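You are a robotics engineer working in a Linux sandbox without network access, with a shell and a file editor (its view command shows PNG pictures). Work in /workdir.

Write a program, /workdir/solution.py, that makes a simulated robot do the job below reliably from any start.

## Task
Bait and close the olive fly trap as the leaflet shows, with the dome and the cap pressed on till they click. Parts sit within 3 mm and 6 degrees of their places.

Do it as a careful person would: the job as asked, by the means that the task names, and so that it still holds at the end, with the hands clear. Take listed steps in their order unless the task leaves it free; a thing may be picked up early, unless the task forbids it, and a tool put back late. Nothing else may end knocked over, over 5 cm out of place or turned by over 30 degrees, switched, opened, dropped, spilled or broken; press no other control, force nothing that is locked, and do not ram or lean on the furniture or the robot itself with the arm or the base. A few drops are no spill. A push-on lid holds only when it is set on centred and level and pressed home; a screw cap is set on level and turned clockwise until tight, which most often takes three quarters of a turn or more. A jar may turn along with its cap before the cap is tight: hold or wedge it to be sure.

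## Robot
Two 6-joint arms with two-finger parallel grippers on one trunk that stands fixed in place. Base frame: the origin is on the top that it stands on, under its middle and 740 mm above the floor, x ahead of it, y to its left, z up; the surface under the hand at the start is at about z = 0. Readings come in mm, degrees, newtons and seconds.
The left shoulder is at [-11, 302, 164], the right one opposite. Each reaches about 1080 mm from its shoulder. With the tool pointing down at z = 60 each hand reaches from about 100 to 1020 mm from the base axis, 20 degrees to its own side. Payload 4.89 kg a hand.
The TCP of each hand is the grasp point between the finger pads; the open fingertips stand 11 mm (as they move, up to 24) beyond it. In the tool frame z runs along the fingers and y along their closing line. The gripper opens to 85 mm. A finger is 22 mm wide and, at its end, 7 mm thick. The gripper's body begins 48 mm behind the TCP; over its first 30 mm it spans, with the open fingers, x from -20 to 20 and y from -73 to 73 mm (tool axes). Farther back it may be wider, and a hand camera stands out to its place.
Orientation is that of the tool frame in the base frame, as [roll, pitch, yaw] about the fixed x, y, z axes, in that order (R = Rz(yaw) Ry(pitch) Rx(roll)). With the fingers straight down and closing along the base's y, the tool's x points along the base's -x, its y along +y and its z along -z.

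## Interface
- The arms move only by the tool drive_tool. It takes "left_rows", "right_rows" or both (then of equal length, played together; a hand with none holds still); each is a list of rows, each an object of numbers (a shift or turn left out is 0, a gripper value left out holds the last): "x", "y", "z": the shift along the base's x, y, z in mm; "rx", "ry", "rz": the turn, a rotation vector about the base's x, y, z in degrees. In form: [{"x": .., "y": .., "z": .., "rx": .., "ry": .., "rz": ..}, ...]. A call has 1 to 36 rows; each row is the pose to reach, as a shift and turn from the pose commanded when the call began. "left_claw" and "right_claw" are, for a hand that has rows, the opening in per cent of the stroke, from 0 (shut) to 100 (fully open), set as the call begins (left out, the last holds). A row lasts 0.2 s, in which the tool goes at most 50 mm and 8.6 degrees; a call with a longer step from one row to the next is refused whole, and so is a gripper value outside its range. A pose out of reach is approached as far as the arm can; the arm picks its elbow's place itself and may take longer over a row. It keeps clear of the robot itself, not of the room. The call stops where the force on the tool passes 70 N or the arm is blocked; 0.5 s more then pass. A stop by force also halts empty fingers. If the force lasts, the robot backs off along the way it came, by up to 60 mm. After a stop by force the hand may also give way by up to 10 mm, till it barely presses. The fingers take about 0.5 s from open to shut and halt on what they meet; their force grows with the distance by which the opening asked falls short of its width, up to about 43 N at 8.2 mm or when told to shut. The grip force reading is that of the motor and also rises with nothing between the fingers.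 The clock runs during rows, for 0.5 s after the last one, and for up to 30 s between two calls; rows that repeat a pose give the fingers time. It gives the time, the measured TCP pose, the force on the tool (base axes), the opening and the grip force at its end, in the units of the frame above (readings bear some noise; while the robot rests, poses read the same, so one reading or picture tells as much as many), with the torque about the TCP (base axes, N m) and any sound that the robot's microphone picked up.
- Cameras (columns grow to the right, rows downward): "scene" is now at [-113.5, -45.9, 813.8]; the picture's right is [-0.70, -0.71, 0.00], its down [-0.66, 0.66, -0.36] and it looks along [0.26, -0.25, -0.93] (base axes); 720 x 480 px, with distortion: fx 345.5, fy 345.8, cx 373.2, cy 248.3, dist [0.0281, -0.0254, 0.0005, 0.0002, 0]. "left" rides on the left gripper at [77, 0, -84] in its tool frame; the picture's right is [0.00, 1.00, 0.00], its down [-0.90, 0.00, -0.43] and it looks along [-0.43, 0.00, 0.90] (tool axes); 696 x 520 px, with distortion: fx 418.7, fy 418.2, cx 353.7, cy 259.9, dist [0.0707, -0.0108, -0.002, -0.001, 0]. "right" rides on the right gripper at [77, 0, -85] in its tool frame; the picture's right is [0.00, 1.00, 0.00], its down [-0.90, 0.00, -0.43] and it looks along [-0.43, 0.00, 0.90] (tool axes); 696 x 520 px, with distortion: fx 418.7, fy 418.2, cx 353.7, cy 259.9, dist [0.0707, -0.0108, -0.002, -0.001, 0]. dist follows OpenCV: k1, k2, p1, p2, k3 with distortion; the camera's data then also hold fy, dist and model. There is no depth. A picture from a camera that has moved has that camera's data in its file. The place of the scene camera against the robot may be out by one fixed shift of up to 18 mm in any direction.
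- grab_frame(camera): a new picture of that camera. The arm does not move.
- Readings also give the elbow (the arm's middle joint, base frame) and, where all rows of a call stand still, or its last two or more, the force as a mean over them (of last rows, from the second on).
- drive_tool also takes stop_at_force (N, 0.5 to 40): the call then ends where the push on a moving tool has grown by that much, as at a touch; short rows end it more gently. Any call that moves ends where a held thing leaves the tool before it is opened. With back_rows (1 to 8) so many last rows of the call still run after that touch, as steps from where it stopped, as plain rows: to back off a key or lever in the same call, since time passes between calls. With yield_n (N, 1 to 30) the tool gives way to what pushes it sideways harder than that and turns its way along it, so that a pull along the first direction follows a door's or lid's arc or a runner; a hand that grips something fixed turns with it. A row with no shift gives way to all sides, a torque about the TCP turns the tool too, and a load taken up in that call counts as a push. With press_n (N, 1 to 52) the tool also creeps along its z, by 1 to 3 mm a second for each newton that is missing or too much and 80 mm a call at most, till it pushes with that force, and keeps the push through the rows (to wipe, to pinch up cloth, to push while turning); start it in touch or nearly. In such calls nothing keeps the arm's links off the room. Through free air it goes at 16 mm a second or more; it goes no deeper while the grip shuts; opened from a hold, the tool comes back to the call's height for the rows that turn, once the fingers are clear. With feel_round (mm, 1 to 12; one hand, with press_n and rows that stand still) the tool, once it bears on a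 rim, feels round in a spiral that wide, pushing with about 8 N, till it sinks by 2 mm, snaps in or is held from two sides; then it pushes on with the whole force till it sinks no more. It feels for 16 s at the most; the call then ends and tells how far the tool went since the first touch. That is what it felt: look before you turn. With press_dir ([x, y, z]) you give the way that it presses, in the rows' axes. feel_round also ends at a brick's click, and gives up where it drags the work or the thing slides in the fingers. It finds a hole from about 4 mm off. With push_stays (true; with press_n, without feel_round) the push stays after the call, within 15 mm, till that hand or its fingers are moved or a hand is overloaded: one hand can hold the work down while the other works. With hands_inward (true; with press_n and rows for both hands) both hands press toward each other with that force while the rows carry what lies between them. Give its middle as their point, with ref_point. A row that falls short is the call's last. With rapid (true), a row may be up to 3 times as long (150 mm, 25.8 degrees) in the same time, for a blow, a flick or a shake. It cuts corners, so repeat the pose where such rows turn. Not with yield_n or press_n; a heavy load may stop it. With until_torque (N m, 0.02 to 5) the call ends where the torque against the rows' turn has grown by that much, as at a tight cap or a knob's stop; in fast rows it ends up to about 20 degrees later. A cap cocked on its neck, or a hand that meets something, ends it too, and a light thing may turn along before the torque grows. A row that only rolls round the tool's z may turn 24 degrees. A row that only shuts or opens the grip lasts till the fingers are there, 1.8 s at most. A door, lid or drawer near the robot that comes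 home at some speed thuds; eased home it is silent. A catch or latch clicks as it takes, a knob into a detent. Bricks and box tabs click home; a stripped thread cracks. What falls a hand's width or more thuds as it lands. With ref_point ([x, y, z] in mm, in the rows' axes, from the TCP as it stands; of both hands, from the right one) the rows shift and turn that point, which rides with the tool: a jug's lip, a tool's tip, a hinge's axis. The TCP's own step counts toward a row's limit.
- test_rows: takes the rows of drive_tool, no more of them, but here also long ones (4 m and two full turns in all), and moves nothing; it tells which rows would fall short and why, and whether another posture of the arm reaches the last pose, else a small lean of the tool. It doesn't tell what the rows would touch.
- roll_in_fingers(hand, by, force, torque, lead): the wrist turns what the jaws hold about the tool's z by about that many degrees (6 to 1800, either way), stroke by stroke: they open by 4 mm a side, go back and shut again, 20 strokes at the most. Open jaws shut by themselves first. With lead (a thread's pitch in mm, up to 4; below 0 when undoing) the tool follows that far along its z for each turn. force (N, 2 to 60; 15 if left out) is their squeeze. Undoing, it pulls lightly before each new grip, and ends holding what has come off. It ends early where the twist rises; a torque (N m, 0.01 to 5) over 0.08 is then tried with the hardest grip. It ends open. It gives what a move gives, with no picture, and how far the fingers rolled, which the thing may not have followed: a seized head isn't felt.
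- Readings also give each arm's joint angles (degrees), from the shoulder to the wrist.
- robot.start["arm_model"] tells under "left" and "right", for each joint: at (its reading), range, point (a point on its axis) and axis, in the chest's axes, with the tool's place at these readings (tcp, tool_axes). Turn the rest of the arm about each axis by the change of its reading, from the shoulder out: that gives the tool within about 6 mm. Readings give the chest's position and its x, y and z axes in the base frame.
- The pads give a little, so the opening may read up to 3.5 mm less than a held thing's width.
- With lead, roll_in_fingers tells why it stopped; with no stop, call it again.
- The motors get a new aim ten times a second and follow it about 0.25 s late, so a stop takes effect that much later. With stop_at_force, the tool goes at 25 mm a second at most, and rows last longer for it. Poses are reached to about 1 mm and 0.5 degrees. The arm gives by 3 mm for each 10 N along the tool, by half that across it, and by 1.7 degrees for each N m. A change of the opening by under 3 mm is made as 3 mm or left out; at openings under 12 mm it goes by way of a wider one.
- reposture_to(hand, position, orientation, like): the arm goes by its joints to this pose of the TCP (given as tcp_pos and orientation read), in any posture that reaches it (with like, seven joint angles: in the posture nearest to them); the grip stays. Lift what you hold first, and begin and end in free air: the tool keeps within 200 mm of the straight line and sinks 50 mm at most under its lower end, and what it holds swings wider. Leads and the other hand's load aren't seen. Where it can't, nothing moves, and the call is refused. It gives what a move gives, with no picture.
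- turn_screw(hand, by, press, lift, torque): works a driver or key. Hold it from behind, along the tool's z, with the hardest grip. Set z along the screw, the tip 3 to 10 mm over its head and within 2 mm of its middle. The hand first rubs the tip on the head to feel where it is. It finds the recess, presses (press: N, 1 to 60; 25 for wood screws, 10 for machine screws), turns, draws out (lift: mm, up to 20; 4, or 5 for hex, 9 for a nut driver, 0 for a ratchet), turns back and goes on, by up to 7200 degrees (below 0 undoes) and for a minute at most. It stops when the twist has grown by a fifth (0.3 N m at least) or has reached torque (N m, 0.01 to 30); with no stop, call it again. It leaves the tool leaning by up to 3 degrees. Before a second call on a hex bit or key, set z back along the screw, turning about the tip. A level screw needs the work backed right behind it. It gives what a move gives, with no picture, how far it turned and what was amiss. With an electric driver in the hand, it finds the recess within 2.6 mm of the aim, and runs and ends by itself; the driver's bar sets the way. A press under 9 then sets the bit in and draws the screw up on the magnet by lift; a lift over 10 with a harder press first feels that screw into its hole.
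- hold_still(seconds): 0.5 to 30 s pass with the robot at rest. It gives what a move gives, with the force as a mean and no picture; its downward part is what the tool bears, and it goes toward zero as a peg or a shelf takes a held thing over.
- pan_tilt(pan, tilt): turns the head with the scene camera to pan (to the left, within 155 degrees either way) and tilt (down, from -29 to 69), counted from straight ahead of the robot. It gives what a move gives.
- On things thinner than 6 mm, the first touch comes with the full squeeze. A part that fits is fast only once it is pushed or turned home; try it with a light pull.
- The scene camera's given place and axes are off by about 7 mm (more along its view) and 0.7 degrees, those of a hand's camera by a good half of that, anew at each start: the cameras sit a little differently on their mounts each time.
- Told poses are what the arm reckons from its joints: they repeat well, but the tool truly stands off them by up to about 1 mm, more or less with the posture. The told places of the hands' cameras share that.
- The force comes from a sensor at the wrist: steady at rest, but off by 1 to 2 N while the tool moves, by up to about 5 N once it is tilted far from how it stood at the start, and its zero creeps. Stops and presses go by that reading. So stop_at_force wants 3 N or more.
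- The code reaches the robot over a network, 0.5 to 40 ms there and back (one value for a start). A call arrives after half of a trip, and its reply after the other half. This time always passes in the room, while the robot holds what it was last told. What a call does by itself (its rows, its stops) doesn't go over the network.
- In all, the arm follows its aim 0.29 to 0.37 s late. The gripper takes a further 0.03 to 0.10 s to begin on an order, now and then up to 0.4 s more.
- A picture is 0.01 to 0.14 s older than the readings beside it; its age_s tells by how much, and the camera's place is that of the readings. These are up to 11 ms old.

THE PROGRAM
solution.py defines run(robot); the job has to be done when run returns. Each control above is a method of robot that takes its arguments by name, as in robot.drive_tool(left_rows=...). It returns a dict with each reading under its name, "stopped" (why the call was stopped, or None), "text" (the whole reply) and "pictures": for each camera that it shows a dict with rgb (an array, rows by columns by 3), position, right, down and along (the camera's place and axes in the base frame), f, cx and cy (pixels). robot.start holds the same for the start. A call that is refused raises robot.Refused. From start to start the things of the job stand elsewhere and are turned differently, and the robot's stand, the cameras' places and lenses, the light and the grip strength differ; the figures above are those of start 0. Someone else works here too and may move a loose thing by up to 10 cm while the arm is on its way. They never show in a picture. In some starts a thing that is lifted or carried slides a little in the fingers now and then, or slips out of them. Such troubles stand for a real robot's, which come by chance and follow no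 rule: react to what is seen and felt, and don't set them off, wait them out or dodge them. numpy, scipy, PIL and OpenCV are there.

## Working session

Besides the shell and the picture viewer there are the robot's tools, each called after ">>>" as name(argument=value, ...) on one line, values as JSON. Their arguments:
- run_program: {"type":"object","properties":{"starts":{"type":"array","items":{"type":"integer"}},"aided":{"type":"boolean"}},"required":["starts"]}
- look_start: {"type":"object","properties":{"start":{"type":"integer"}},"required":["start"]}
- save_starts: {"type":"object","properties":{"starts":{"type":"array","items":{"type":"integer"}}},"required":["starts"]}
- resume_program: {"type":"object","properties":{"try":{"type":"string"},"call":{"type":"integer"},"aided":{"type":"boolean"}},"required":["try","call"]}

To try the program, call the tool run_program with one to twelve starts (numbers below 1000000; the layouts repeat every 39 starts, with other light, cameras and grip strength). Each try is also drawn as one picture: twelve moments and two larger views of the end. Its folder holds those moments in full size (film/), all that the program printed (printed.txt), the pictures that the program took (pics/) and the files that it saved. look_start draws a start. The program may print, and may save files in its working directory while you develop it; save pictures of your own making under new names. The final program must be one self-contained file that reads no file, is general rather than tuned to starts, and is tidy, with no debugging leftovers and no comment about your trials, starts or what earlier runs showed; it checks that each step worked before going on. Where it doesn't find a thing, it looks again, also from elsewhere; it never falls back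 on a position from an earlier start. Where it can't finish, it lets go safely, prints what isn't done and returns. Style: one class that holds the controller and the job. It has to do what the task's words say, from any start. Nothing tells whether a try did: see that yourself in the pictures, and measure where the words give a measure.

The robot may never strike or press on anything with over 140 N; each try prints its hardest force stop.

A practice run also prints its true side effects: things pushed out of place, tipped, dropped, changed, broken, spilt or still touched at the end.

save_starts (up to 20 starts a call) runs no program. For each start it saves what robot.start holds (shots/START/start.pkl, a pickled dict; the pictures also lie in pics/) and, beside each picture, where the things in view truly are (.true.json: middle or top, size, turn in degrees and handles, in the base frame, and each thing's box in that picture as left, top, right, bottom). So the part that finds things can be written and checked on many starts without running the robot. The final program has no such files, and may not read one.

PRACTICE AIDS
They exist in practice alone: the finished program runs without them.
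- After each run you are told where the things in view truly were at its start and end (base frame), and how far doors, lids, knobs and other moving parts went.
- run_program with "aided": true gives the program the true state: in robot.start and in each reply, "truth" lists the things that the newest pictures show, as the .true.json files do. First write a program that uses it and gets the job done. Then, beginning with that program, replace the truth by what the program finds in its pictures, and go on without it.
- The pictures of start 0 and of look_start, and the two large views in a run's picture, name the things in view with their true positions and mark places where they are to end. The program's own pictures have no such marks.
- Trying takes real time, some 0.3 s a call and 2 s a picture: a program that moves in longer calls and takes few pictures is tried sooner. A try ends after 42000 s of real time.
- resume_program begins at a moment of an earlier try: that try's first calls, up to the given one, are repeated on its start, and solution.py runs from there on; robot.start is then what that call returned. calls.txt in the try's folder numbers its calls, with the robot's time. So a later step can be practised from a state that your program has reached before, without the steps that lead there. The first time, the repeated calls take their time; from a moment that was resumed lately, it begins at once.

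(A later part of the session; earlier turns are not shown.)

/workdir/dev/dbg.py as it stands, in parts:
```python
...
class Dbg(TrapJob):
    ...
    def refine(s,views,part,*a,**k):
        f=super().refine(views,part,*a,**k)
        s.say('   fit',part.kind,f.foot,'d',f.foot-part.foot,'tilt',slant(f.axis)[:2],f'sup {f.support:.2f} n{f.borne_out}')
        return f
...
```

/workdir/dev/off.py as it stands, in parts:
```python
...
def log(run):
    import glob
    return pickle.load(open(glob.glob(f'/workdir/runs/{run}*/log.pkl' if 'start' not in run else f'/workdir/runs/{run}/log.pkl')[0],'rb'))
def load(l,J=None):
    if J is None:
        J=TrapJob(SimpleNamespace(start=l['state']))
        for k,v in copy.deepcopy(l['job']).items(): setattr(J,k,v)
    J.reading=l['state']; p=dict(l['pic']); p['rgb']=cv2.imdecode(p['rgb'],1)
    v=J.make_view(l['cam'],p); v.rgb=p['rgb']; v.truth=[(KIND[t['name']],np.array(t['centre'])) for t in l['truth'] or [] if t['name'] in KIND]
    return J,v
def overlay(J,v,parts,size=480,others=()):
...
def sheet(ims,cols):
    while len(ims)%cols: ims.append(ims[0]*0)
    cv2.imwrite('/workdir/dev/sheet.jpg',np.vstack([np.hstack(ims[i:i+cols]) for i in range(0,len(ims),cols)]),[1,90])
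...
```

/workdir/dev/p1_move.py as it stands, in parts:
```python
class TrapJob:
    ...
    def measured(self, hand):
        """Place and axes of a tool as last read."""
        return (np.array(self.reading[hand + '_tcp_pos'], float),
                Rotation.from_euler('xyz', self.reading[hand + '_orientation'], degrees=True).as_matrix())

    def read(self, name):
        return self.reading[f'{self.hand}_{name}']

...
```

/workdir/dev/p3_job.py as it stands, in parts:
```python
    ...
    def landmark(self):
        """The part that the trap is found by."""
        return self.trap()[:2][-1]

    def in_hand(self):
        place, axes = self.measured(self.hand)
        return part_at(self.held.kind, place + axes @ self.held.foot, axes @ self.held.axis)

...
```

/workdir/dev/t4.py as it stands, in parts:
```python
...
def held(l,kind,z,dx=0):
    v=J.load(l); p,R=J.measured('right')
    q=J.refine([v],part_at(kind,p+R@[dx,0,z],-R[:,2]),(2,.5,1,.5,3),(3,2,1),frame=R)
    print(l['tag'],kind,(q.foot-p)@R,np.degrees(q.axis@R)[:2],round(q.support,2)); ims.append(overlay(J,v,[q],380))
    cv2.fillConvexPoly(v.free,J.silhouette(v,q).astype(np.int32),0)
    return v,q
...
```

>>> run_program(starts=[0,1,2,4,5,6], aided=true)

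```text
start 0: the program ran to its end; ended at 302 s after 259 calls; force stops 0; side effects: none; picture: runs/018_start0/film.png
truly, at the start (base frame, mm): fly trap bowl middle [334.0, -50.0, 22.0], turned 142.0 degrees; bait tablet middle [253.0, -178.0, 11.0], turned 36.0 degrees; bait tablet middle [143.0, -243.0, 11.0], turned 36.0 degrees; lure basket middle [182.0, 41.0, 19.0], turned 4.0 degrees; scent lure middle [409.0, -154.0, 22.0], turned -167.0 degrees; clear trap dome middle [278.0, -382.0, 48.0], turned 21.0 degrees; hanger cap middle [320.0, -224.0, 29.0], turned -138.0 degrees; taped carton of refills middle [806.0, -269.0, 55.0], turned -50.0 degrees; leaflet middle [488.0, 72.0, 133.0], turned -45.0 degrees
truly, at the end (base frame, mm): fly trap bowl middle [335.0, -50.0, 22.0], turned 142.0 degrees; bait tablet middle [362.0, -15.0, 15.0], turned -17.0 degrees; bait tablet middle [291.0, -44.0, 15.0], turned -137.0 degrees; bait tablet middle [352.0, -91.0, 15.0], turned 118.0 degrees; clear trap dome middle [335.0, -50.0, 82.0], turned 40.0 degrees; hanger cap middle [335.0, -50.0, 147.0], turned -133.0 degrees; leaflet middle [488.0, 72.0, 133.0], turned -45.0 degrees
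The trap is baited and closed.
calls 259 pics 42 real 302 fmax 36

start 1: the program ran to its end; ended at 186 s after 160 calls; force stops 0; side effects: trap cap is still touched; picture: runs/018_start1/film.png
truly, at the start (base frame, mm): fly trap bowl middle [272.0, -279.0, 22.0], turned -80.0 degrees; bait tablet middle [341.0, -85.0, 11.0], turned 168.0 degrees; bait tablet middle [118.0, -126.0, 11.0], turned 131.0 degrees; bait tablet middle [141.0, -169.0, 11.0], turned 11.0 degrees; lure basket middle [186.0, -43.0, 19.0], turned 110.0 degrees; scent lure middle [363.0, -194.0, 22.0], turned 5.0 degrees; clear trap dome middle [500.0, -229.0, 48.0], turned -73.0 degrees; hanger cap middle [435.0, -409.0, 29.0], turned -172.0 degrees; leaflet middle [542.0, 41.0, 133.0], turned -46.0 degrees; taped carton of refills middle [806.0, -269.0, 55.0], turned -50.0 degrees
truly, at the end (base frame, mm): fly trap bowl middle [272.0, -280.0, 22.0], turned -80.0 degrees; bait tablet middle [287.0, -238.0, 15.0], turned 133.0 degrees; bait tablet middle [301.0, -313.0, 15.0], turned -23.0 degrees; bait tablet middle [228.0, -288.0, 15.0], turned -143.0 degrees; lure basket middle [186.0, -43.0, 19.0], turned 110.0 degrees; scent lure middle [363.0, -194.0, 22.0], turned 5.0 degrees; clear trap dome middle [500.0, -229.0, 48.0], turned -73.0 degrees; hanger cap middle [273.0, -280.0, 172.0], turned -84.0 degrees; leaflet middle [542.0, 41.0, 133.0], turned -46.0 degrees
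Setback: the cap does not sit in the fingers as it should.
Setback: the cap does not sit in the fingers as it should.
Setback: the cap does not sit in the fingers as it should.
Setback: the cap does not sit in the fingers as it should.
Setback: the cap does not sit in the fingers as it should.
Setback: the cap does not sit in the fingers as it should.
Stopped: the dome could not be fitted. Not done: dome, basket, lure, cap.
calls 160 pics 34 real 180 fmax 11

start 2: the program ran to its end; ended at 158 s after 141 calls; force stops 0; side effects: trap dome is still touched; picture: runs/018_start2/film.png
truly, at the start (base frame, mm): fly trap bowl middle [436.0, -254.0, 22.0], turned -85.0 degrees; bait tablet middle [399.0, -79.0, 11.0], turned 108.0 degrees; bait tablet middle [304.0, 68.0, 11.0], turned 32.0 degrees; bait tablet middle [439.0, -130.0, 11.0], turned -176.0 degrees; lure basket middle [254.0, -67.0, 19.0], turned 109.0 degrees; scent lure middle [348.0, -41.0, 22.0], turned 30.0 degrees; clear trap dome middle [249.0, -240.0, 48.0], turned 118.0 degrees; hanger cap middle [296.0, -455.0, 29.0], turned 116.0 degrees; leaflet middle [645.0, -202.0, 133.0], turned -90.0 degrees; taped carton of refills middle [630.0, -610.0, 55.0], turned -95.0 degrees; coil of garden wire middle [630.0, 200.0, 10.0], turned -90.0 degrees
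truly, at the end (base frame, mm): fly trap bowl middle [429.0, -237.0, 22.0], turned 13.0 degrees; bait tablet middle [462.0, -207.0, 15.0], turned 152.0 degrees; bait tablet middle [391.0, -258.0, 15.0], turned -93.0 degrees; bait tablet middle [387.0, -223.0, 15.0], turned -69.0 degrees; lure basket middle [254.0, -67.0, 19.0], turned 109.0 degrees; scent lure middle [348.0, -41.0, 22.0], turned 30.0 degrees; clear trap dome middle [341.0, -142.0, 112.0], turned 146.0 degrees; hanger cap middle [296.0, -455.0, 29.0], turned 116.0 degrees; leaflet middle [645.0, -202.0, 133.0], turned -90.0 degrees
Setback: the trap is not to be seen where it was.
Setback: the trap is not to be seen where it was.
Setback: the trap is not to be seen where it was.
Setback: the trap is not to be seen where it was.
Setback: the trap is not to be seen where it was.
Setback: the trap is not to be seen where it was.
Stopped: the dome could not be fitted. Not done: dome, basket, lure, cap.
calls 141 pics 30 real 166 fmax 9

start 4: the program ran to its end; ended at 300 s after 273 calls; force stops 0; side effects: trap cap is still touched; picture: runs/018_start4/film.png
truly, at the start (base frame, mm): fly trap bowl middle [242.0, -217.0, 22.0], turned -54.0 degrees; bait tablet middle [102.0, -177.0, 11.0], turned -143.0 degrees; bait tablet middle [5.0, -121.0, 11.0], turned -37.0 degrees; bait tablet middle [260.0, 60.0, 11.0], turned 95.0 degrees; lure basket middle [248.0, -12.0, 19.0], turned -153.0 degrees; scent lure middle [383.0, -324.0, 22.0], turned 16.0 degrees; clear trap dome middle [419.0, -130.0, 48.0], turned -3.0 degrees; hanger cap middle [440.0, -444.0, 29.0], turned -165.0 degrees; leaflet middle [536.0, 42.0, 133.0], turned -45.0 degrees
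truly, at the end (base frame, mm): fly trap bowl middle [265.0, -156.0, 22.0], turned -54.0 degrees; bait tablet middle [229.0, -182.0, 15.0], turned 87.0 degrees; bait tablet middle [305.0, -175.0, 15.0], turned -152.0 degrees; bait tablet middle [261.0, -112.0, 15.0], turned 146.0 degrees; lure basket middle [265.0, -156.0, 118.0], turned 154.0 degrees; scent lure middle [265.0, -156.0, 125.0], turned 7.0 degrees; clear trap dome middle [265.0, -156.0, 82.0], turned -12.0 degrees; hanger cap middle [267.0, -157.0, 179.0], turned -53.0 degrees; leaflet middle [536.0, 42.0, 133.0], turned -45.0 degrees
Setback: the views of the trap do not agree.
Setback: the cap does not sit in the fingers as it should.
Setback: the cap does not sit in the fingers as it should.
Setback: the cap does not sit in the fingers as it should.
Setback: the cap does not sit in the fingers as it should.
Setback: the cap does not sit in the fingers as it should.
Setback: the cap does not sit in the fingers as it should.
Stopped: the cap could not be fitted. Not done: cap.
calls 273 pics 50 real 300 fmax 35

start 5: the program ran to its end; ended at 319 s after 274 calls; force stops 0; side effects: none; picture: runs/018_start5/film.png
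truly, at the start (base frame, mm): fly trap bowl middle [243.0, 108.0, 22.0], turned 177.0 degrees; bait tablet middle [247.0, -18.0, 11.0], turned 135.0 degrees; bait tablet middle [224.0, -188.0, 11.0], turned 81.0 degrees; bait tablet middle [322.0, -215.0, 11.0], turned -56.0 degrees; lure basket middle [376.0, -177.0, 19.0], turned 1.0 degrees; clear trap dome middle [344.0, -473.0, 48.0], turned -90.0 degrees; hanger cap middle [443.0, -328.0, 29.0], turned 17.0 degrees; leaflet middle [658.0, -194.0, 133.0], turned -88.0 degrees; coil of garden wire middle [630.0, 200.0, 10.0], turned -90.0 degrees; taped carton of refills middle [630.0, -610.0, 55.0], turned -95.0 degrees
truly, at the end (base frame, mm): fly trap bowl middle [223.0, 201.0, 22.0], turned 177.0 degrees; bait tablet middle [225.0, 245.0, 15.0], turned 163.0 degrees; bait tablet middle [184.0, 181.0, 15.0], turned -41.0 degrees; bait tablet middle [261.0, 177.0, 15.0], turned -149.0 degrees; clear trap dome middle [223.0, 201.0, 82.0], turned -95.0 degrees; hanger cap middle [223.0, 201.0, 147.0], turned 55.0 degrees
Setback: the views of the trap do not agree.
The trap is baited and closed.
calls 274 pics 46 real 312 fmax 21

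start 6: the program ran to its end; ended at 337 s after 283 calls; force stops 0; side effects: none; picture: runs/018_start6/film.png
truly, at the start (base frame, mm): fly trap bowl middle [190.0, 85.0, 22.0], turned -95.0 degrees; bait tablet middle [273.0, 199.0, 11.0], turned -52.0 degrees; bait tablet middle [326.0, 225.0, 11.0], turned 92.0 degrees; bait tablet middle [78.0, 108.0, 11.0], turned 15.0 degrees; lure basket middle [299.0, 314.0, 19.0], turned 75.0 degrees; scent lure middle [196.0, -53.0, 22.0], turned 112.0 degrees; clear trap dome middle [139.0, -160.0, 48.0], turned -10.0 degrees; hanger cap middle [293.0, -214.0, 29.0], turned 100.0 degrees; leaflet middle [628.0, 122.0, 133.0], turned -84.0 degrees; coil of garden wire middle [630.0, 500.0, 10.0], turned -90.0 degrees; taped carton of refills middle [630.0, -310.0, 55.0], turned -95.0 degrees
truly, at the end (base frame, mm): fly trap bowl middle [192.0, 85.0, 22.0], turned -95.0 degrees; bait tablet middle [210.0, 45.0, 15.0], turned -160.0 degrees; bait tablet middle [217.0, 122.0, 15.0], turned 86.0 degrees; bait tablet middle [148.0, 89.0, 15.0], turned -123.0 degrees; lure basket middle [192.0, 85.0, 118.0], turned 86.0 degrees; scent lure middle [192.0, 85.0, 125.0], turned 116.0 degrees; clear trap dome middle [192.0, 85.0, 82.0], turned 12.0 degrees; hanger cap middle [192.0, 85.0, 147.0], turned 86.0 degrees
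Setback: the dome slipped out of the fingers.
The trap is baited and closed.
calls 283 pics 46 real 341 fmax 38
```

```bash
cd /workdir; f() { grep -v "fit cup\|stock" $1 | cut -c1-200; }; echo S1; f runs/018_start1/dbg.txt | awk '/BRING.*cap/{p=1} p' | head -28; echo S4; f runs/018_start4/dbg.txt | awk '/STEP.*cap/{p=1} p' | head -24; echo S6;  f runs/018_start6/dbg.txt | awk '/STEP.*dome/{p=1} p' | head -34
```

```text
S1
BRING left cap left #128
USE left right  #128
  #130 t153.5 l n20 [357.2, 94.8, 593.0] [-179.8, 0.2, 144.7] F [-0.3, -0.3, -0.5] o 24.4 0.0  
  #131 t154.9 l n4 [363.6, 115.9, 618.8] [-179.9, 0.1, 151.9] F [-0.2, -0.1, -0.7] o 24.4 0.1  
PICK right cap cap #131
  #133 t160.1 r n20 [432.6, -411.0, 184.3] [-179.8, 0.0, 59.9] F [-0.4, -0.7, -0.8] o 68.0 0.0  
  #134 t161.1 r n2 [432.6, -411.3, 184.4] [-179.8, 0.0, 59.9] F [-0.5, -0.6, -0.5] o 68.0 0.0  
LOOK 26 right #135 bowl[272,-280,22] tablet[287,-238,15] tablet[301,-313,15] tablet[228,-288,15] basket[186,-43,19] lure[363,-194,22] dome[500,-229,48] cap[435,-409,29]
   fit cap [ 434.9 -408.6    0. ] d [0.9 1.2 0. ] tilt [0. 0.] sup 0.92 n72
  #137 t163.4 r n7 [434.9, -408.9, 94.7] [-179.8, 0.0, 59.9] F [-0.1, -1.0, -0.1] o 68.0 0.0  
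LOOK 27 right #138 bowl[272,-280,22] tablet[287,-238,15] tablet[301,-313,15] tablet[228,-288,15] basket[186,-43,19] lure[363,-194,22] dome[500,-229,48] cap[435,-409,29]
   fit cap [ 435.6 -408.9    0. ] d [ 0.6 -0.3  0. ] tilt [0. 0.] sup 0.95 n78
  #139 t164.5 r n2 [435.9, -408.8, 94.8] [179.5, 0.2, 59.9] F [-0.3, -0.6, 0.0] o 68.0 0.0  
  #140 t168.6 r n17 [435.9, -409.1, 33.0] [-179.8, 0.0, 60.4] F [0.0, -0.1, -0.2] o 68.0 0.0  
  #141 t170.2 r n4 [435.9, -408.7, 33.8] [-179.8, 0.0, 60.4] F [-0.4, -0.1, 3.6] o 47.2 43.2  
  #142 t171.2 r n2 [435.5, -409.0, 47.7] [-179.8, 0.0, 60.4] F [-0.1, -0.2, -0.9] o 47.2 43.6  
SET_DOWN right left #142
USE right right  #142
  #144 t174.8 r n14 [310.1, -90.2, 93.0] [179.9, 0.0, 59.9] F [0.2, -0.5, 0.1] o 47.2 43.8  
LOOK 28 right #145 bowl[272,-280,22] tablet[287,-238,15] tablet[301,-313,15] tablet[228,-288,15] basket[186,-43,19] lure[363,-194,22] dome[500,-229,48] cap[310,-90,88]
FIT_HELD right  #145
   fit cap [310.5 -90.5  59.6] d [ 0.3 -0.3 -0.6] tilt [-0.6  0.2] sup 0.36 n15
 !! fit_held the cap does not sit in the fingers as it should
 !! set_down the cap does not sit in the fingers as it should
 !! bring the cap does not sit in the fingers as it should
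SEAT right #145
  #147 t178.8 r n16 [271.6, -279.8, 176.8] [179.8, 0.0, 147.9] F [-0.2, 0.1, -0.9] o 47.2 43.1  
LOOK 29 right #148 bowl[272,-280,22] tablet[287,-238,15] tablet[301,-313,15] tablet[228,-288,15] basket[186,-43,19] lure[363,-194,22] dome[500,-229,48] cap[272,-280,172]
S4
STEP left cap #240
USE left right  #240
  #242 t266.1 l n20 [337.0, 43.1, 510.3] [179.7, -0.1, 100.7] F [-0.7, 0.3, -1.0] o 34.4 0.0  
  #243 t268.7 l n10 [364.4, 115.6, 619.8] [179.8, 0.0, 152.0] F [-0.6, 0.0, -1.0] o 34.4 0.1  
PICK right cap cap #243
  #245 t273.8 r n20 [438.4, -436.1, 184.9] [179.8, -0.1, 59.8] F [0.2, -0.9, -0.2] o 68.5 0.0  
  #246 t274.8 r n2 [438.3, -436.2, 184.8] [179.8, -0.1, 59.8] F [0.0, -0.8, -0.4] o 68.5 0.0  
LOOK 42 right #247 bowl[265,-156,22] tablet[229,-182,15] tablet[305,-175,15] tablet[261,-112,15] basket[265,-156,118] lure[265,-156,125] dome[265,-156,82] cap[440,-444,29]
   fit cap [ 440.  -444.1    0. ] d [0.5 0.3 0. ] tilt [0. 0.] sup 0.88 n72
  #249 t277.0 r n7 [439.9, -444.1, 94.7] [-179.9, 0.1, 60.3] F [0.5, -1.0, 0.3] o 68.5 0.0  
LOOK 43 right #250 bowl[265,-156,22] tablet[229,-182,15] tablet[305,-175,15] tablet[261,-112,15] basket[265,-156,118] lure[265,-156,125] dome[265,-156,82] cap[440,-444,29]
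   fit cap [ 440.3 -442.8    0. ] d [0.3 1.3 0. ] tilt [0. 0.] sup 0.89 n73
  #251 t278.1 r n2 [441.0, -443.1, 94.2] [-179.9, 0.1, 60.3] F [0.0, -0.4, 0.5] o 68.5 0.2  
  #252 t282.2 r n17 [440.5, -442.8, 33.0] [-179.9, 0.1, 59.8] F [-0.2, -1.2, 0.4] o 68.5 0.0  
  #253 t283.8 r n4 [440.5, -442.9, 33.6] [-179.9, 0.1, 59.8] F [0.3, -1.5, 1.1] o 46.6 49.8  
  #254 t284.8 r n2 [440.3, -442.8, 48.2] [-179.9, 0.1, 59.8] F [0.4, -1.2, 0.0] o 46.6 49.7  
SEAT right #254
  #256 t289.5 r n20 [264.3, -156.5, 218.4] [179.7, 0.0, 172.0] F [0.2, -1.3, -0.3] o 46.6 49.5  
  #257 t290.9 r n4 [264.3, -156.0, 176.9] [179.7, 0.0, 172.0] F [0.0, -0.7, 0.7] o 50.7 55.2  
LOOK 44 right #258 bowl[265,-156,22] tablet[229,-182,15] tablet[305,-175,15] tablet[261,-112,15] basket[265,-156,118] lure[265,-156,125] dome[265,-156,82] cap[266,-156,179]
FIT_HELD right  #258
   fit cap [ 265.6 -155.7  143.8] d [ 1.3  0.1 -0.2] tilt [ 0.2 -1. ] sup 0.20 n9
 !! fit_held the cap does not sit in the fingers as it should
 !! seat the cap does not sit in the fingers as it should
S6
STEP left dome #127
USE left left  #127
  #129 t158.4 r n20 [260.9, -761.5, 463.9] [179.8, -0.1, 109.5] F [0.3, -0.2, 0.4] o 24.4 0.1  
  #130 t160.2 r n5 [254.5, -837.1, 449.7] [-179.9, -0.1, 98.1] F [-0.3, 0.1, -0.5] o 24.4 0.1  
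PICK left dome dome #130
  #132 t163.2 l n11 [143.8, -169.5, 221.5] [179.9, -0.2, -0.4] F [0.1, 0.4, -0.1] o 60.4 0.0  
LOOK 26 left #133 bowl[190,84,22] tablet[209,44,15] tablet[215,120,15] tablet[147,88,15] basket[299,314,19] lure[196,-53,22] dome[139,-160,48] cap[293,-214,29]
   fit dome [ 138.8 -160.1    0. ] d [1.8 0.  0. ] tilt [0. 0.] sup 0.91 n287
  #135 t165.6 l n7 [138.6, -160.0, 132.4] [180.0, -0.1, 0.1] F [0.3, -0.3, 0.6] o 60.4 0.1  
LOOK 27 left #136 bowl[190,84,22] tablet[209,44,15] tablet[215,120,15] tablet[147,88,15] basket[299,314,19] lure[196,-53,22] dome[139,-160,48] cap[293,-214,29]
   fit dome [ 139. -160.    0.] d [0.2 0.  0. ] tilt [0. 0.] sup 0.80 n252
  #137 t166.9 l n2 [138.6, -160.0, 132.4] [180.0, -0.1, 0.1] F [0.3, -0.3, 0.4] o 60.4 0.1  
  #138 t169.2 l n8 [139.5, -160.0, 107.9] [180.0, -0.1, 0.1] F [0.0, -0.3, 0.8] o 60.4 0.0  
  #139 t170.9 l n4 [139.4, -160.0, 108.2] [-180.0, 0.3, 0.1] F [-0.1, 0.0, 0.6] o 43.2 51.9  
  #140 t172.1 l n2 [139.2, -159.8, 123.1] [180.0, 0.4, 0.1] F [0.0, -0.1, -0.8] o 43.2 51.2  
SEAT left #140
  #142 t173.9 l n13 [205.4, -75.2, 195.9] [179.8, 0.1, -2.4] F [-0.5, -0.3, 0.3] o 32.4 0.2  stopped in row 6 (left hand): the held thing left the tool; the commanded pose is now the measured one
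 !! seat the dome slipped out of the fingers
SURVEY left  #142
USE left left  #142
  #144 t178.6 l n20 [348.9, 98.3, 579.1] [-179.8, 0.0, 137.2] F [-0.1, -0.1, -0.3] o 32.4 0.0  
  #145 t180.4 l n5 [363.8, 116.0, 620.2] [180.0, 0.1, 152.0] F [-0.2, -0.4, -0.2] o 32.4 0.1  
LOOK 28 scene #147 bowl[190,84,22] tablet[209,44,15] tablet[215,120,15] tablet[147,88,15] basket[299,314,19] lure[196,-53,22] dome[144,-145,48] cap[293,-214,29]
LOOK 29 left #148 bowl[190,84,22] tablet[209,44,15] tablet[215,120,15] tablet[147,88,15] basket[299,314,19] lure[196,-53,22] dome[144,-145,48] cap[293,-214,29]
USE right right  #148
PICK right dome dome #148
  #150 t187.3 r n20 [414.9, -345.3, 322.8] [-179.7, -0.1, 110.5] F [-0.4, 0.1, 0.0] o 60.4 0.1  
  #151 t191.6 r n18 [145.2, -148.0, 222.9] [-179.8, 0.1, 119.9] F [0.3, -0.2, 0.1] o 60.4 0.1  
LOOK 30 right #152 bowl[190,84,22] tablet[209,44,15] tablet[215,120,15] tablet[147,88,15] basket[299,314,19] lure[196,-53,22] dome[144,-145,48] cap[293,-214,29]
   fit dome [ 145.4 -145.8    0. ] d [-0.7  1.7  0. ] tilt [0. 0.] sup 0.90 n286
  #154 t194.0 r n7 [145.5, -146.0, 132.3] [179.8, 0.0, 120.0] F [-0.1, 0.1, 0.3] o 60.4 0.1  
LOOK 31 right #155 bowl[190,84,22] tablet[209,44,15] tablet[215,120,15] tablet[147,88,15] basket[299,314,19] lure[196,-53,22] dome[144,-145,48] cap[293,-214,29]
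   fit dome [ 145.2 -145.8    0. ] d [-0.2  0.1  0. ] tilt [0. 0.] sup 0.84 n260
  #156 t195.4 r n2 [145.5, -146.0, 132.4] [179.8, 0.0, 120.0] F [-0.1, -0.1, 0.4] o 60.4 0.1  
```

```bash
cd /workdir; cut -c1-200 runs/018_start2/dbg.txt | grep -v "fit cup\|stock" | awk '/SEAT/{n++} n>=3' | head -70
```

```text
SEAT right #91
  #93 t105.0 r n20 [357.9, -127.2, 100.3] [-179.6, -0.2, -92.5] F [-0.4, 0.0, 0.0] o 20.0 43.6  
  #94 t108.7 r n15 [394.9, -257.8, 102.8] [-179.9, 0.1, -4.2] F [-0.7, 0.0, -1.3] o 20.0 44.0  
LOOK 19 right #95 bowl[436,-254,22] tablet[461,-291,15] tablet[391,-257,79] tablet[455,-214,15] basket[254,-67,19] lure[348,-41,22] dome[249,-240,48] cap[296,-455,29]
FIT_HELD right  #95
   fit tablet [ 391.3 -256.4   68.4] d [-0.6  1.1  0.1] tilt [0.1 0.2] sup 1.00 n28
   held [-3.6 -1.  34.4] [-0.  -0.2]
   fit bowl [ 435.8 -254.3    0. ] d [-0.3 -0.2  0. ] tilt [0. 0.] sup 0.85 n266
  #97 t110.7 r n6 [395.6, -259.1, 54.4] [-179.9, 0.1, -4.2] F [-0.5, -0.2, -0.2] o 20.0 44.3  
LOOK 20 right #98 bowl[436,-254,22] tablet[461,-291,15] tablet[391,-258,31] tablet[455,-214,15] basket[254,-67,19] lure[348,-41,22] dome[249,-240,48] cap[296,-455,29]
FIT_HELD right  #98
   fit tablet [ 391.9 -257.6   20.2] d [-0.   0.1  0.2] tilt [ 0.1 -0.1] sup 1.00 n28
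   held [-3.7 -1.2 34.3] [-0.   0.2]
   fit bowl [ 436.  -254.2    0. ] d [0.2 0.1 0. ] tilt [0. 0.] sup 0.85 n231
  #99 t115.6 r n20 [396.0, -259.0, 53.9] [180.0, 0.1, -153.1] F [-0.3, -0.4, -0.2] o 20.0 43.6  
  #100 t120.2 r n20 [395.9, -258.3, 52.9] [-180.0, -0.1, 58.2] F [-0.1, -0.5, -0.6] o 20.0 43.5  
  #101 t122.3 r n7 [395.8, -258.0, 52.4] [179.9, 0.2, 13.7] F [-0.4, -0.3, -0.2] o 20.0 43.0  
LOWER right   #101
  #102 t123.1 r n1 [396.0, -257.9, 50.3] [179.9, 0.2, 13.8] F [-0.6, -0.3, -0.2] o 20.0 43.7  
  #103 t124.0 r n1 [395.7, -257.9, 48.6] [179.9, 0.1, 13.3] F [-0.5, 0.0, 0.1] o 20.0 43.4  
  #104 t124.8 r n1 [395.8, -258.0, 46.4] [179.9, 0.2, 13.3] F [-0.8, -0.6, 0.0] o 20.0 44.1  
  #105 t125.7 r n1 [396.6, -258.1, 44.2] [179.9, 0.2, 13.8] F [-0.8, 0.2, -0.6] o 20.0 44.1  
  #106 t126.5 r n1 [396.7, -258.1, 42.3] [179.9, 0.2, 13.8] F [-1.0, -0.5, 0.1] o 20.0 43.3  
  #107 t127.4 r n1 [395.7, -257.8, 40.2] [179.9, 0.2, 13.8] F [-0.4, -0.1, -0.4] o 20.0 43.7  
  #108 t128.2 r n1 [395.6, -257.8, 39.2] [179.9, 0.2, 13.3] F [-0.5, -0.3, 2.3] o 20.0 43.9  
  #109 t129.1 r n1 [396.7, -257.8, 39.1] [179.9, 0.2, 13.3] F [-3.3, -0.9, 8.7] o 20.0 43.7  
   -> lower 0.8523247368607088 push 8.9
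  #110 t130.1 r n2 [396.8, -257.8, 39.1] [179.9, 0.2, 13.3] F [-1.3, -0.4, 2.9] o 20.0 44.1  
  #111 t131.8 r n4 [396.5, -258.0, 38.1] [179.9, 0.2, 13.3] F [-0.5, -0.5, -0.2] o 24.4 0.0  
  #112 t133.2 r n4 [396.6, -258.1, 88.1] [179.9, 0.1, 13.3] F [-1.1, -0.9, -1.3] o 24.4 0.0  
LOOK 21 right #113 bowl[429,-237,22] tablet[462,-207,15] tablet[391,-258,15] tablet[387,-223,15] basket[254,-67,19] lure[348,-41,22] dome[231,-222,48] cap[296,-455,29]
   fit bowl [ 435.7 -254.4    0. ] d [-0.3 -0.2  0. ] tilt [0. 0.] sup 0.16 n50
   fit bowl [ 429.4 -236.5    0. ] d [-0.6  0.3  0. ] tilt [0. 0.] sup 0.85 n266
   fit tablet [ 386.9 -223.1    4.4] d [-0.4  0.5  0.4] tilt [-1.1  1.2] sup 0.79 n50
STEP right dome #113
USE right right  #113
PICK right dome dome #113
  #115 t138.0 r n19 [249.6, -236.5, 221.5] [-179.8, -0.4, 120.3] F [-0.1, -0.4, -0.7] o 60.3 0.2  
LOOK 22 right #116 bowl[429,-237,22] tablet[462,-207,15] tablet[391,-258,15] tablet[387,-223,15] basket[254,-67,19] lure[348,-41,22] dome[231,-222,48] cap[296,-455,29]
   fit dome [ 231.1 -220.4    0. ] d [-0.6  1.7  0. ] tilt [0. 0.] sup 0.89 n279
  #118 t140.3 r n7 [230.8, -220.6, 132.4] [-180.0, 0.1, 119.9] F [-0.3, -0.2, -0.5] o 60.3 0.1  
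LOOK 23 right #119 bowl[429,-237,22] tablet[462,-207,15] tablet[391,-258,15] tablet[387,-223,15] basket[254,-67,19] lure[348,-41,22] dome[231,-222,48] cap[296,-455,29]
   fit dome [ 230.8 -220.5    0. ] d [-0.3 -0.1  0. ] tilt [0. 0.] sup 0.83 n281
  #120 t141.5 r n2 [230.8, -220.6, 132.5] [-180.0, 0.1, 119.9] F [-0.2, 0.0, -0.7] o 60.3 0.1  
  #121 t143.8 r n8 [230.9, -220.7, 107.8] [-180.0, 0.1, 119.9] F [-0.4, -0.1, -0.2] o 60.3 0.0  
  #122 t145.4 r n4 [230.9, -220.7, 107.9] [-180.0, 0.1, 119.9] F [-0.5, -0.3, 0.2] o 42.9 42.1  
  #123 t146.5 r n2 [231.0, -220.4, 122.7] [-180.0, 0.1, 119.9] F [-0.3, -0.7, -1.9] o 42.9 41.6  
SEAT right #123
  #125 t148.9 r n9 [341.0, -141.4, 171.7] [-179.8, 0.1, 133.1] F [-0.4, -0.8, -0.9] o 42.9 41.7  
LOOK 24 right #126 bowl[429,-237,22] tablet[462,-207,15] tablet[391,-258,15] tablet[387,-223,15] basket[254,-67,19] lure[348,-41,22] dome[341,-142,111] cap[296,-455,29]
FIT_HELD right  #126
   fit dome [ 341.3 -141.5   63.5] d [0.4 0.3 0.1] tilt [-0.   0.1] sup 0.76 n167
   held [ -0.1   0.5 108.2] [0.1 0.1]
   fit bowl [ 429.3 -236.8    0. ] d [-0.1 -0.3  0. ] tilt [0. 0.] sup 0.49 n106
 !! seat the trap is not to be seen where it was
SEAT right #126
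  #128 t150.8 r n5 [340.1, -141.3, 172.2] [-179.8, 0.1, 133.1] F [-0.6, -0.1, -1.3] o 42.9 42.1  
LOOK 25 right #129 bowl[429,-237,22] tablet[462,-207,15] tablet[391,-258,15] tablet[387,-223,15] basket[254,-67,19] lure[348,-41,22] dome[340,-142,112] cap[296,-455,29]
FIT_HELD right  #129
   fit dome [ 340.1 -141.5   64.4] d [-0.3 -0.   0.4] tilt [-0.   0.1] sup 0.75 n166
   held [  0.1   0.2 107.8] [0.1 0.2]
   fit bowl [ 429.2 -236.8    0. ] d [-0.2 -0.3  0. ] tilt [0. 0.] sup 0.48 n106
 !! seat the trap is not to be seen where it was
SEAT right #129
  #131 t152.6 r n5 [340.8, -141.5, 172.0] [-179.8, 0.1, 133.1] F [-0.6, -0.2, -0.9] o 42.9 41.4  
LOOK 26 right #132 bowl[429,-237,22] tablet[462,-207,15] tablet[391,-258,15] tablet[387,-223,15] basket[254,-67,19] lure[348,-41,22] dome[341,-142,112] cap[296,-455,29]
FIT_HELD right  #132
   fit dome [ 340.9 -141.4   63.8] d [ 0.1  0.3 -0.3] tilt [-0.   0.1] sup 0.75 n168
   held [  0.2   0.5 108.2] [0.1 0.1]
   fit bowl [ 429.2 -236.6    0. ] d [-0.3 -0.2  0. ] tilt [0. 0.] sup 0.51 n111
```

```bash
cd /workdir/dev; cat > t7.py <<'E'
from off import *
ims=[]
for r,i in (('018_start1',28),('018_start1',29),('018_start4',44),('017_start3',36),('018_start2',24),('017_start3',24)):
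    J,v=load(log(r)[i]); place,axes=J.measured(J.hand)
    if J.held.kind=='cap':
        f=J.refine([v],J.in_hand(),(2,1,1,.5,3),(3,2,1),frame=axes); ims.append(overlay(J,v,[f],520)); print(J.read('opening'),J.read('finger_force'))
    else:
        f=J.refine([v],J.landmark(),(5,5,0,0,0),others=[J.in_hand()]); ims.append(overlay(J,v,[f],520,[J.in_hand()]))
sheet(ims,3)
E
python3 t7.py; grep -h -A3 "o 68.* $" ../runs/018_start[056]/dbg.txt | grep " n4 " | cut -c1-150;  grep -h -B1 -A3 "FIT_HELD" ../runs/018_start[056]/dbg.txt | grep "fit cap"
```

```text
47.2 43.8
47.2 43.1
50.7 55.2
52.4 57.1
  #237 t278.2 l n4 [319.8, -225.4, 33.5] [-179.9, -0.1, -30.0] F [-0.8, 1.5, 2.8] o 47.6 31.7  
  #251 t294.1 l n4 [443.0, -328.6, 33.7] [179.5, -0.1, 135.1] F [-0.6, 2.5, 4.4] o 48.1 49.6  
  #259 t310.0 r n4 [294.0, -214.6, 33.6] [179.9, 0.0, 165.2] F [-0.1, 0.1, 2.4] o 48.0 39.6  
   fit cap [333.4 -50.3 144. ] d [-0.9  0.2 -0.2] tilt [0.2 0.6] sup 0.81 n35
   fit cap [224.  199.6 143.6] d [ 0.4 -0.5  0. ] tilt [-0.2 -0.7] sup 0.87 n40
   fit cap [193.4  84.3 144.2] d [ 0.6 -0.2 -0.2] tilt [-0.9 -1.3] sup 0.77 n33
```

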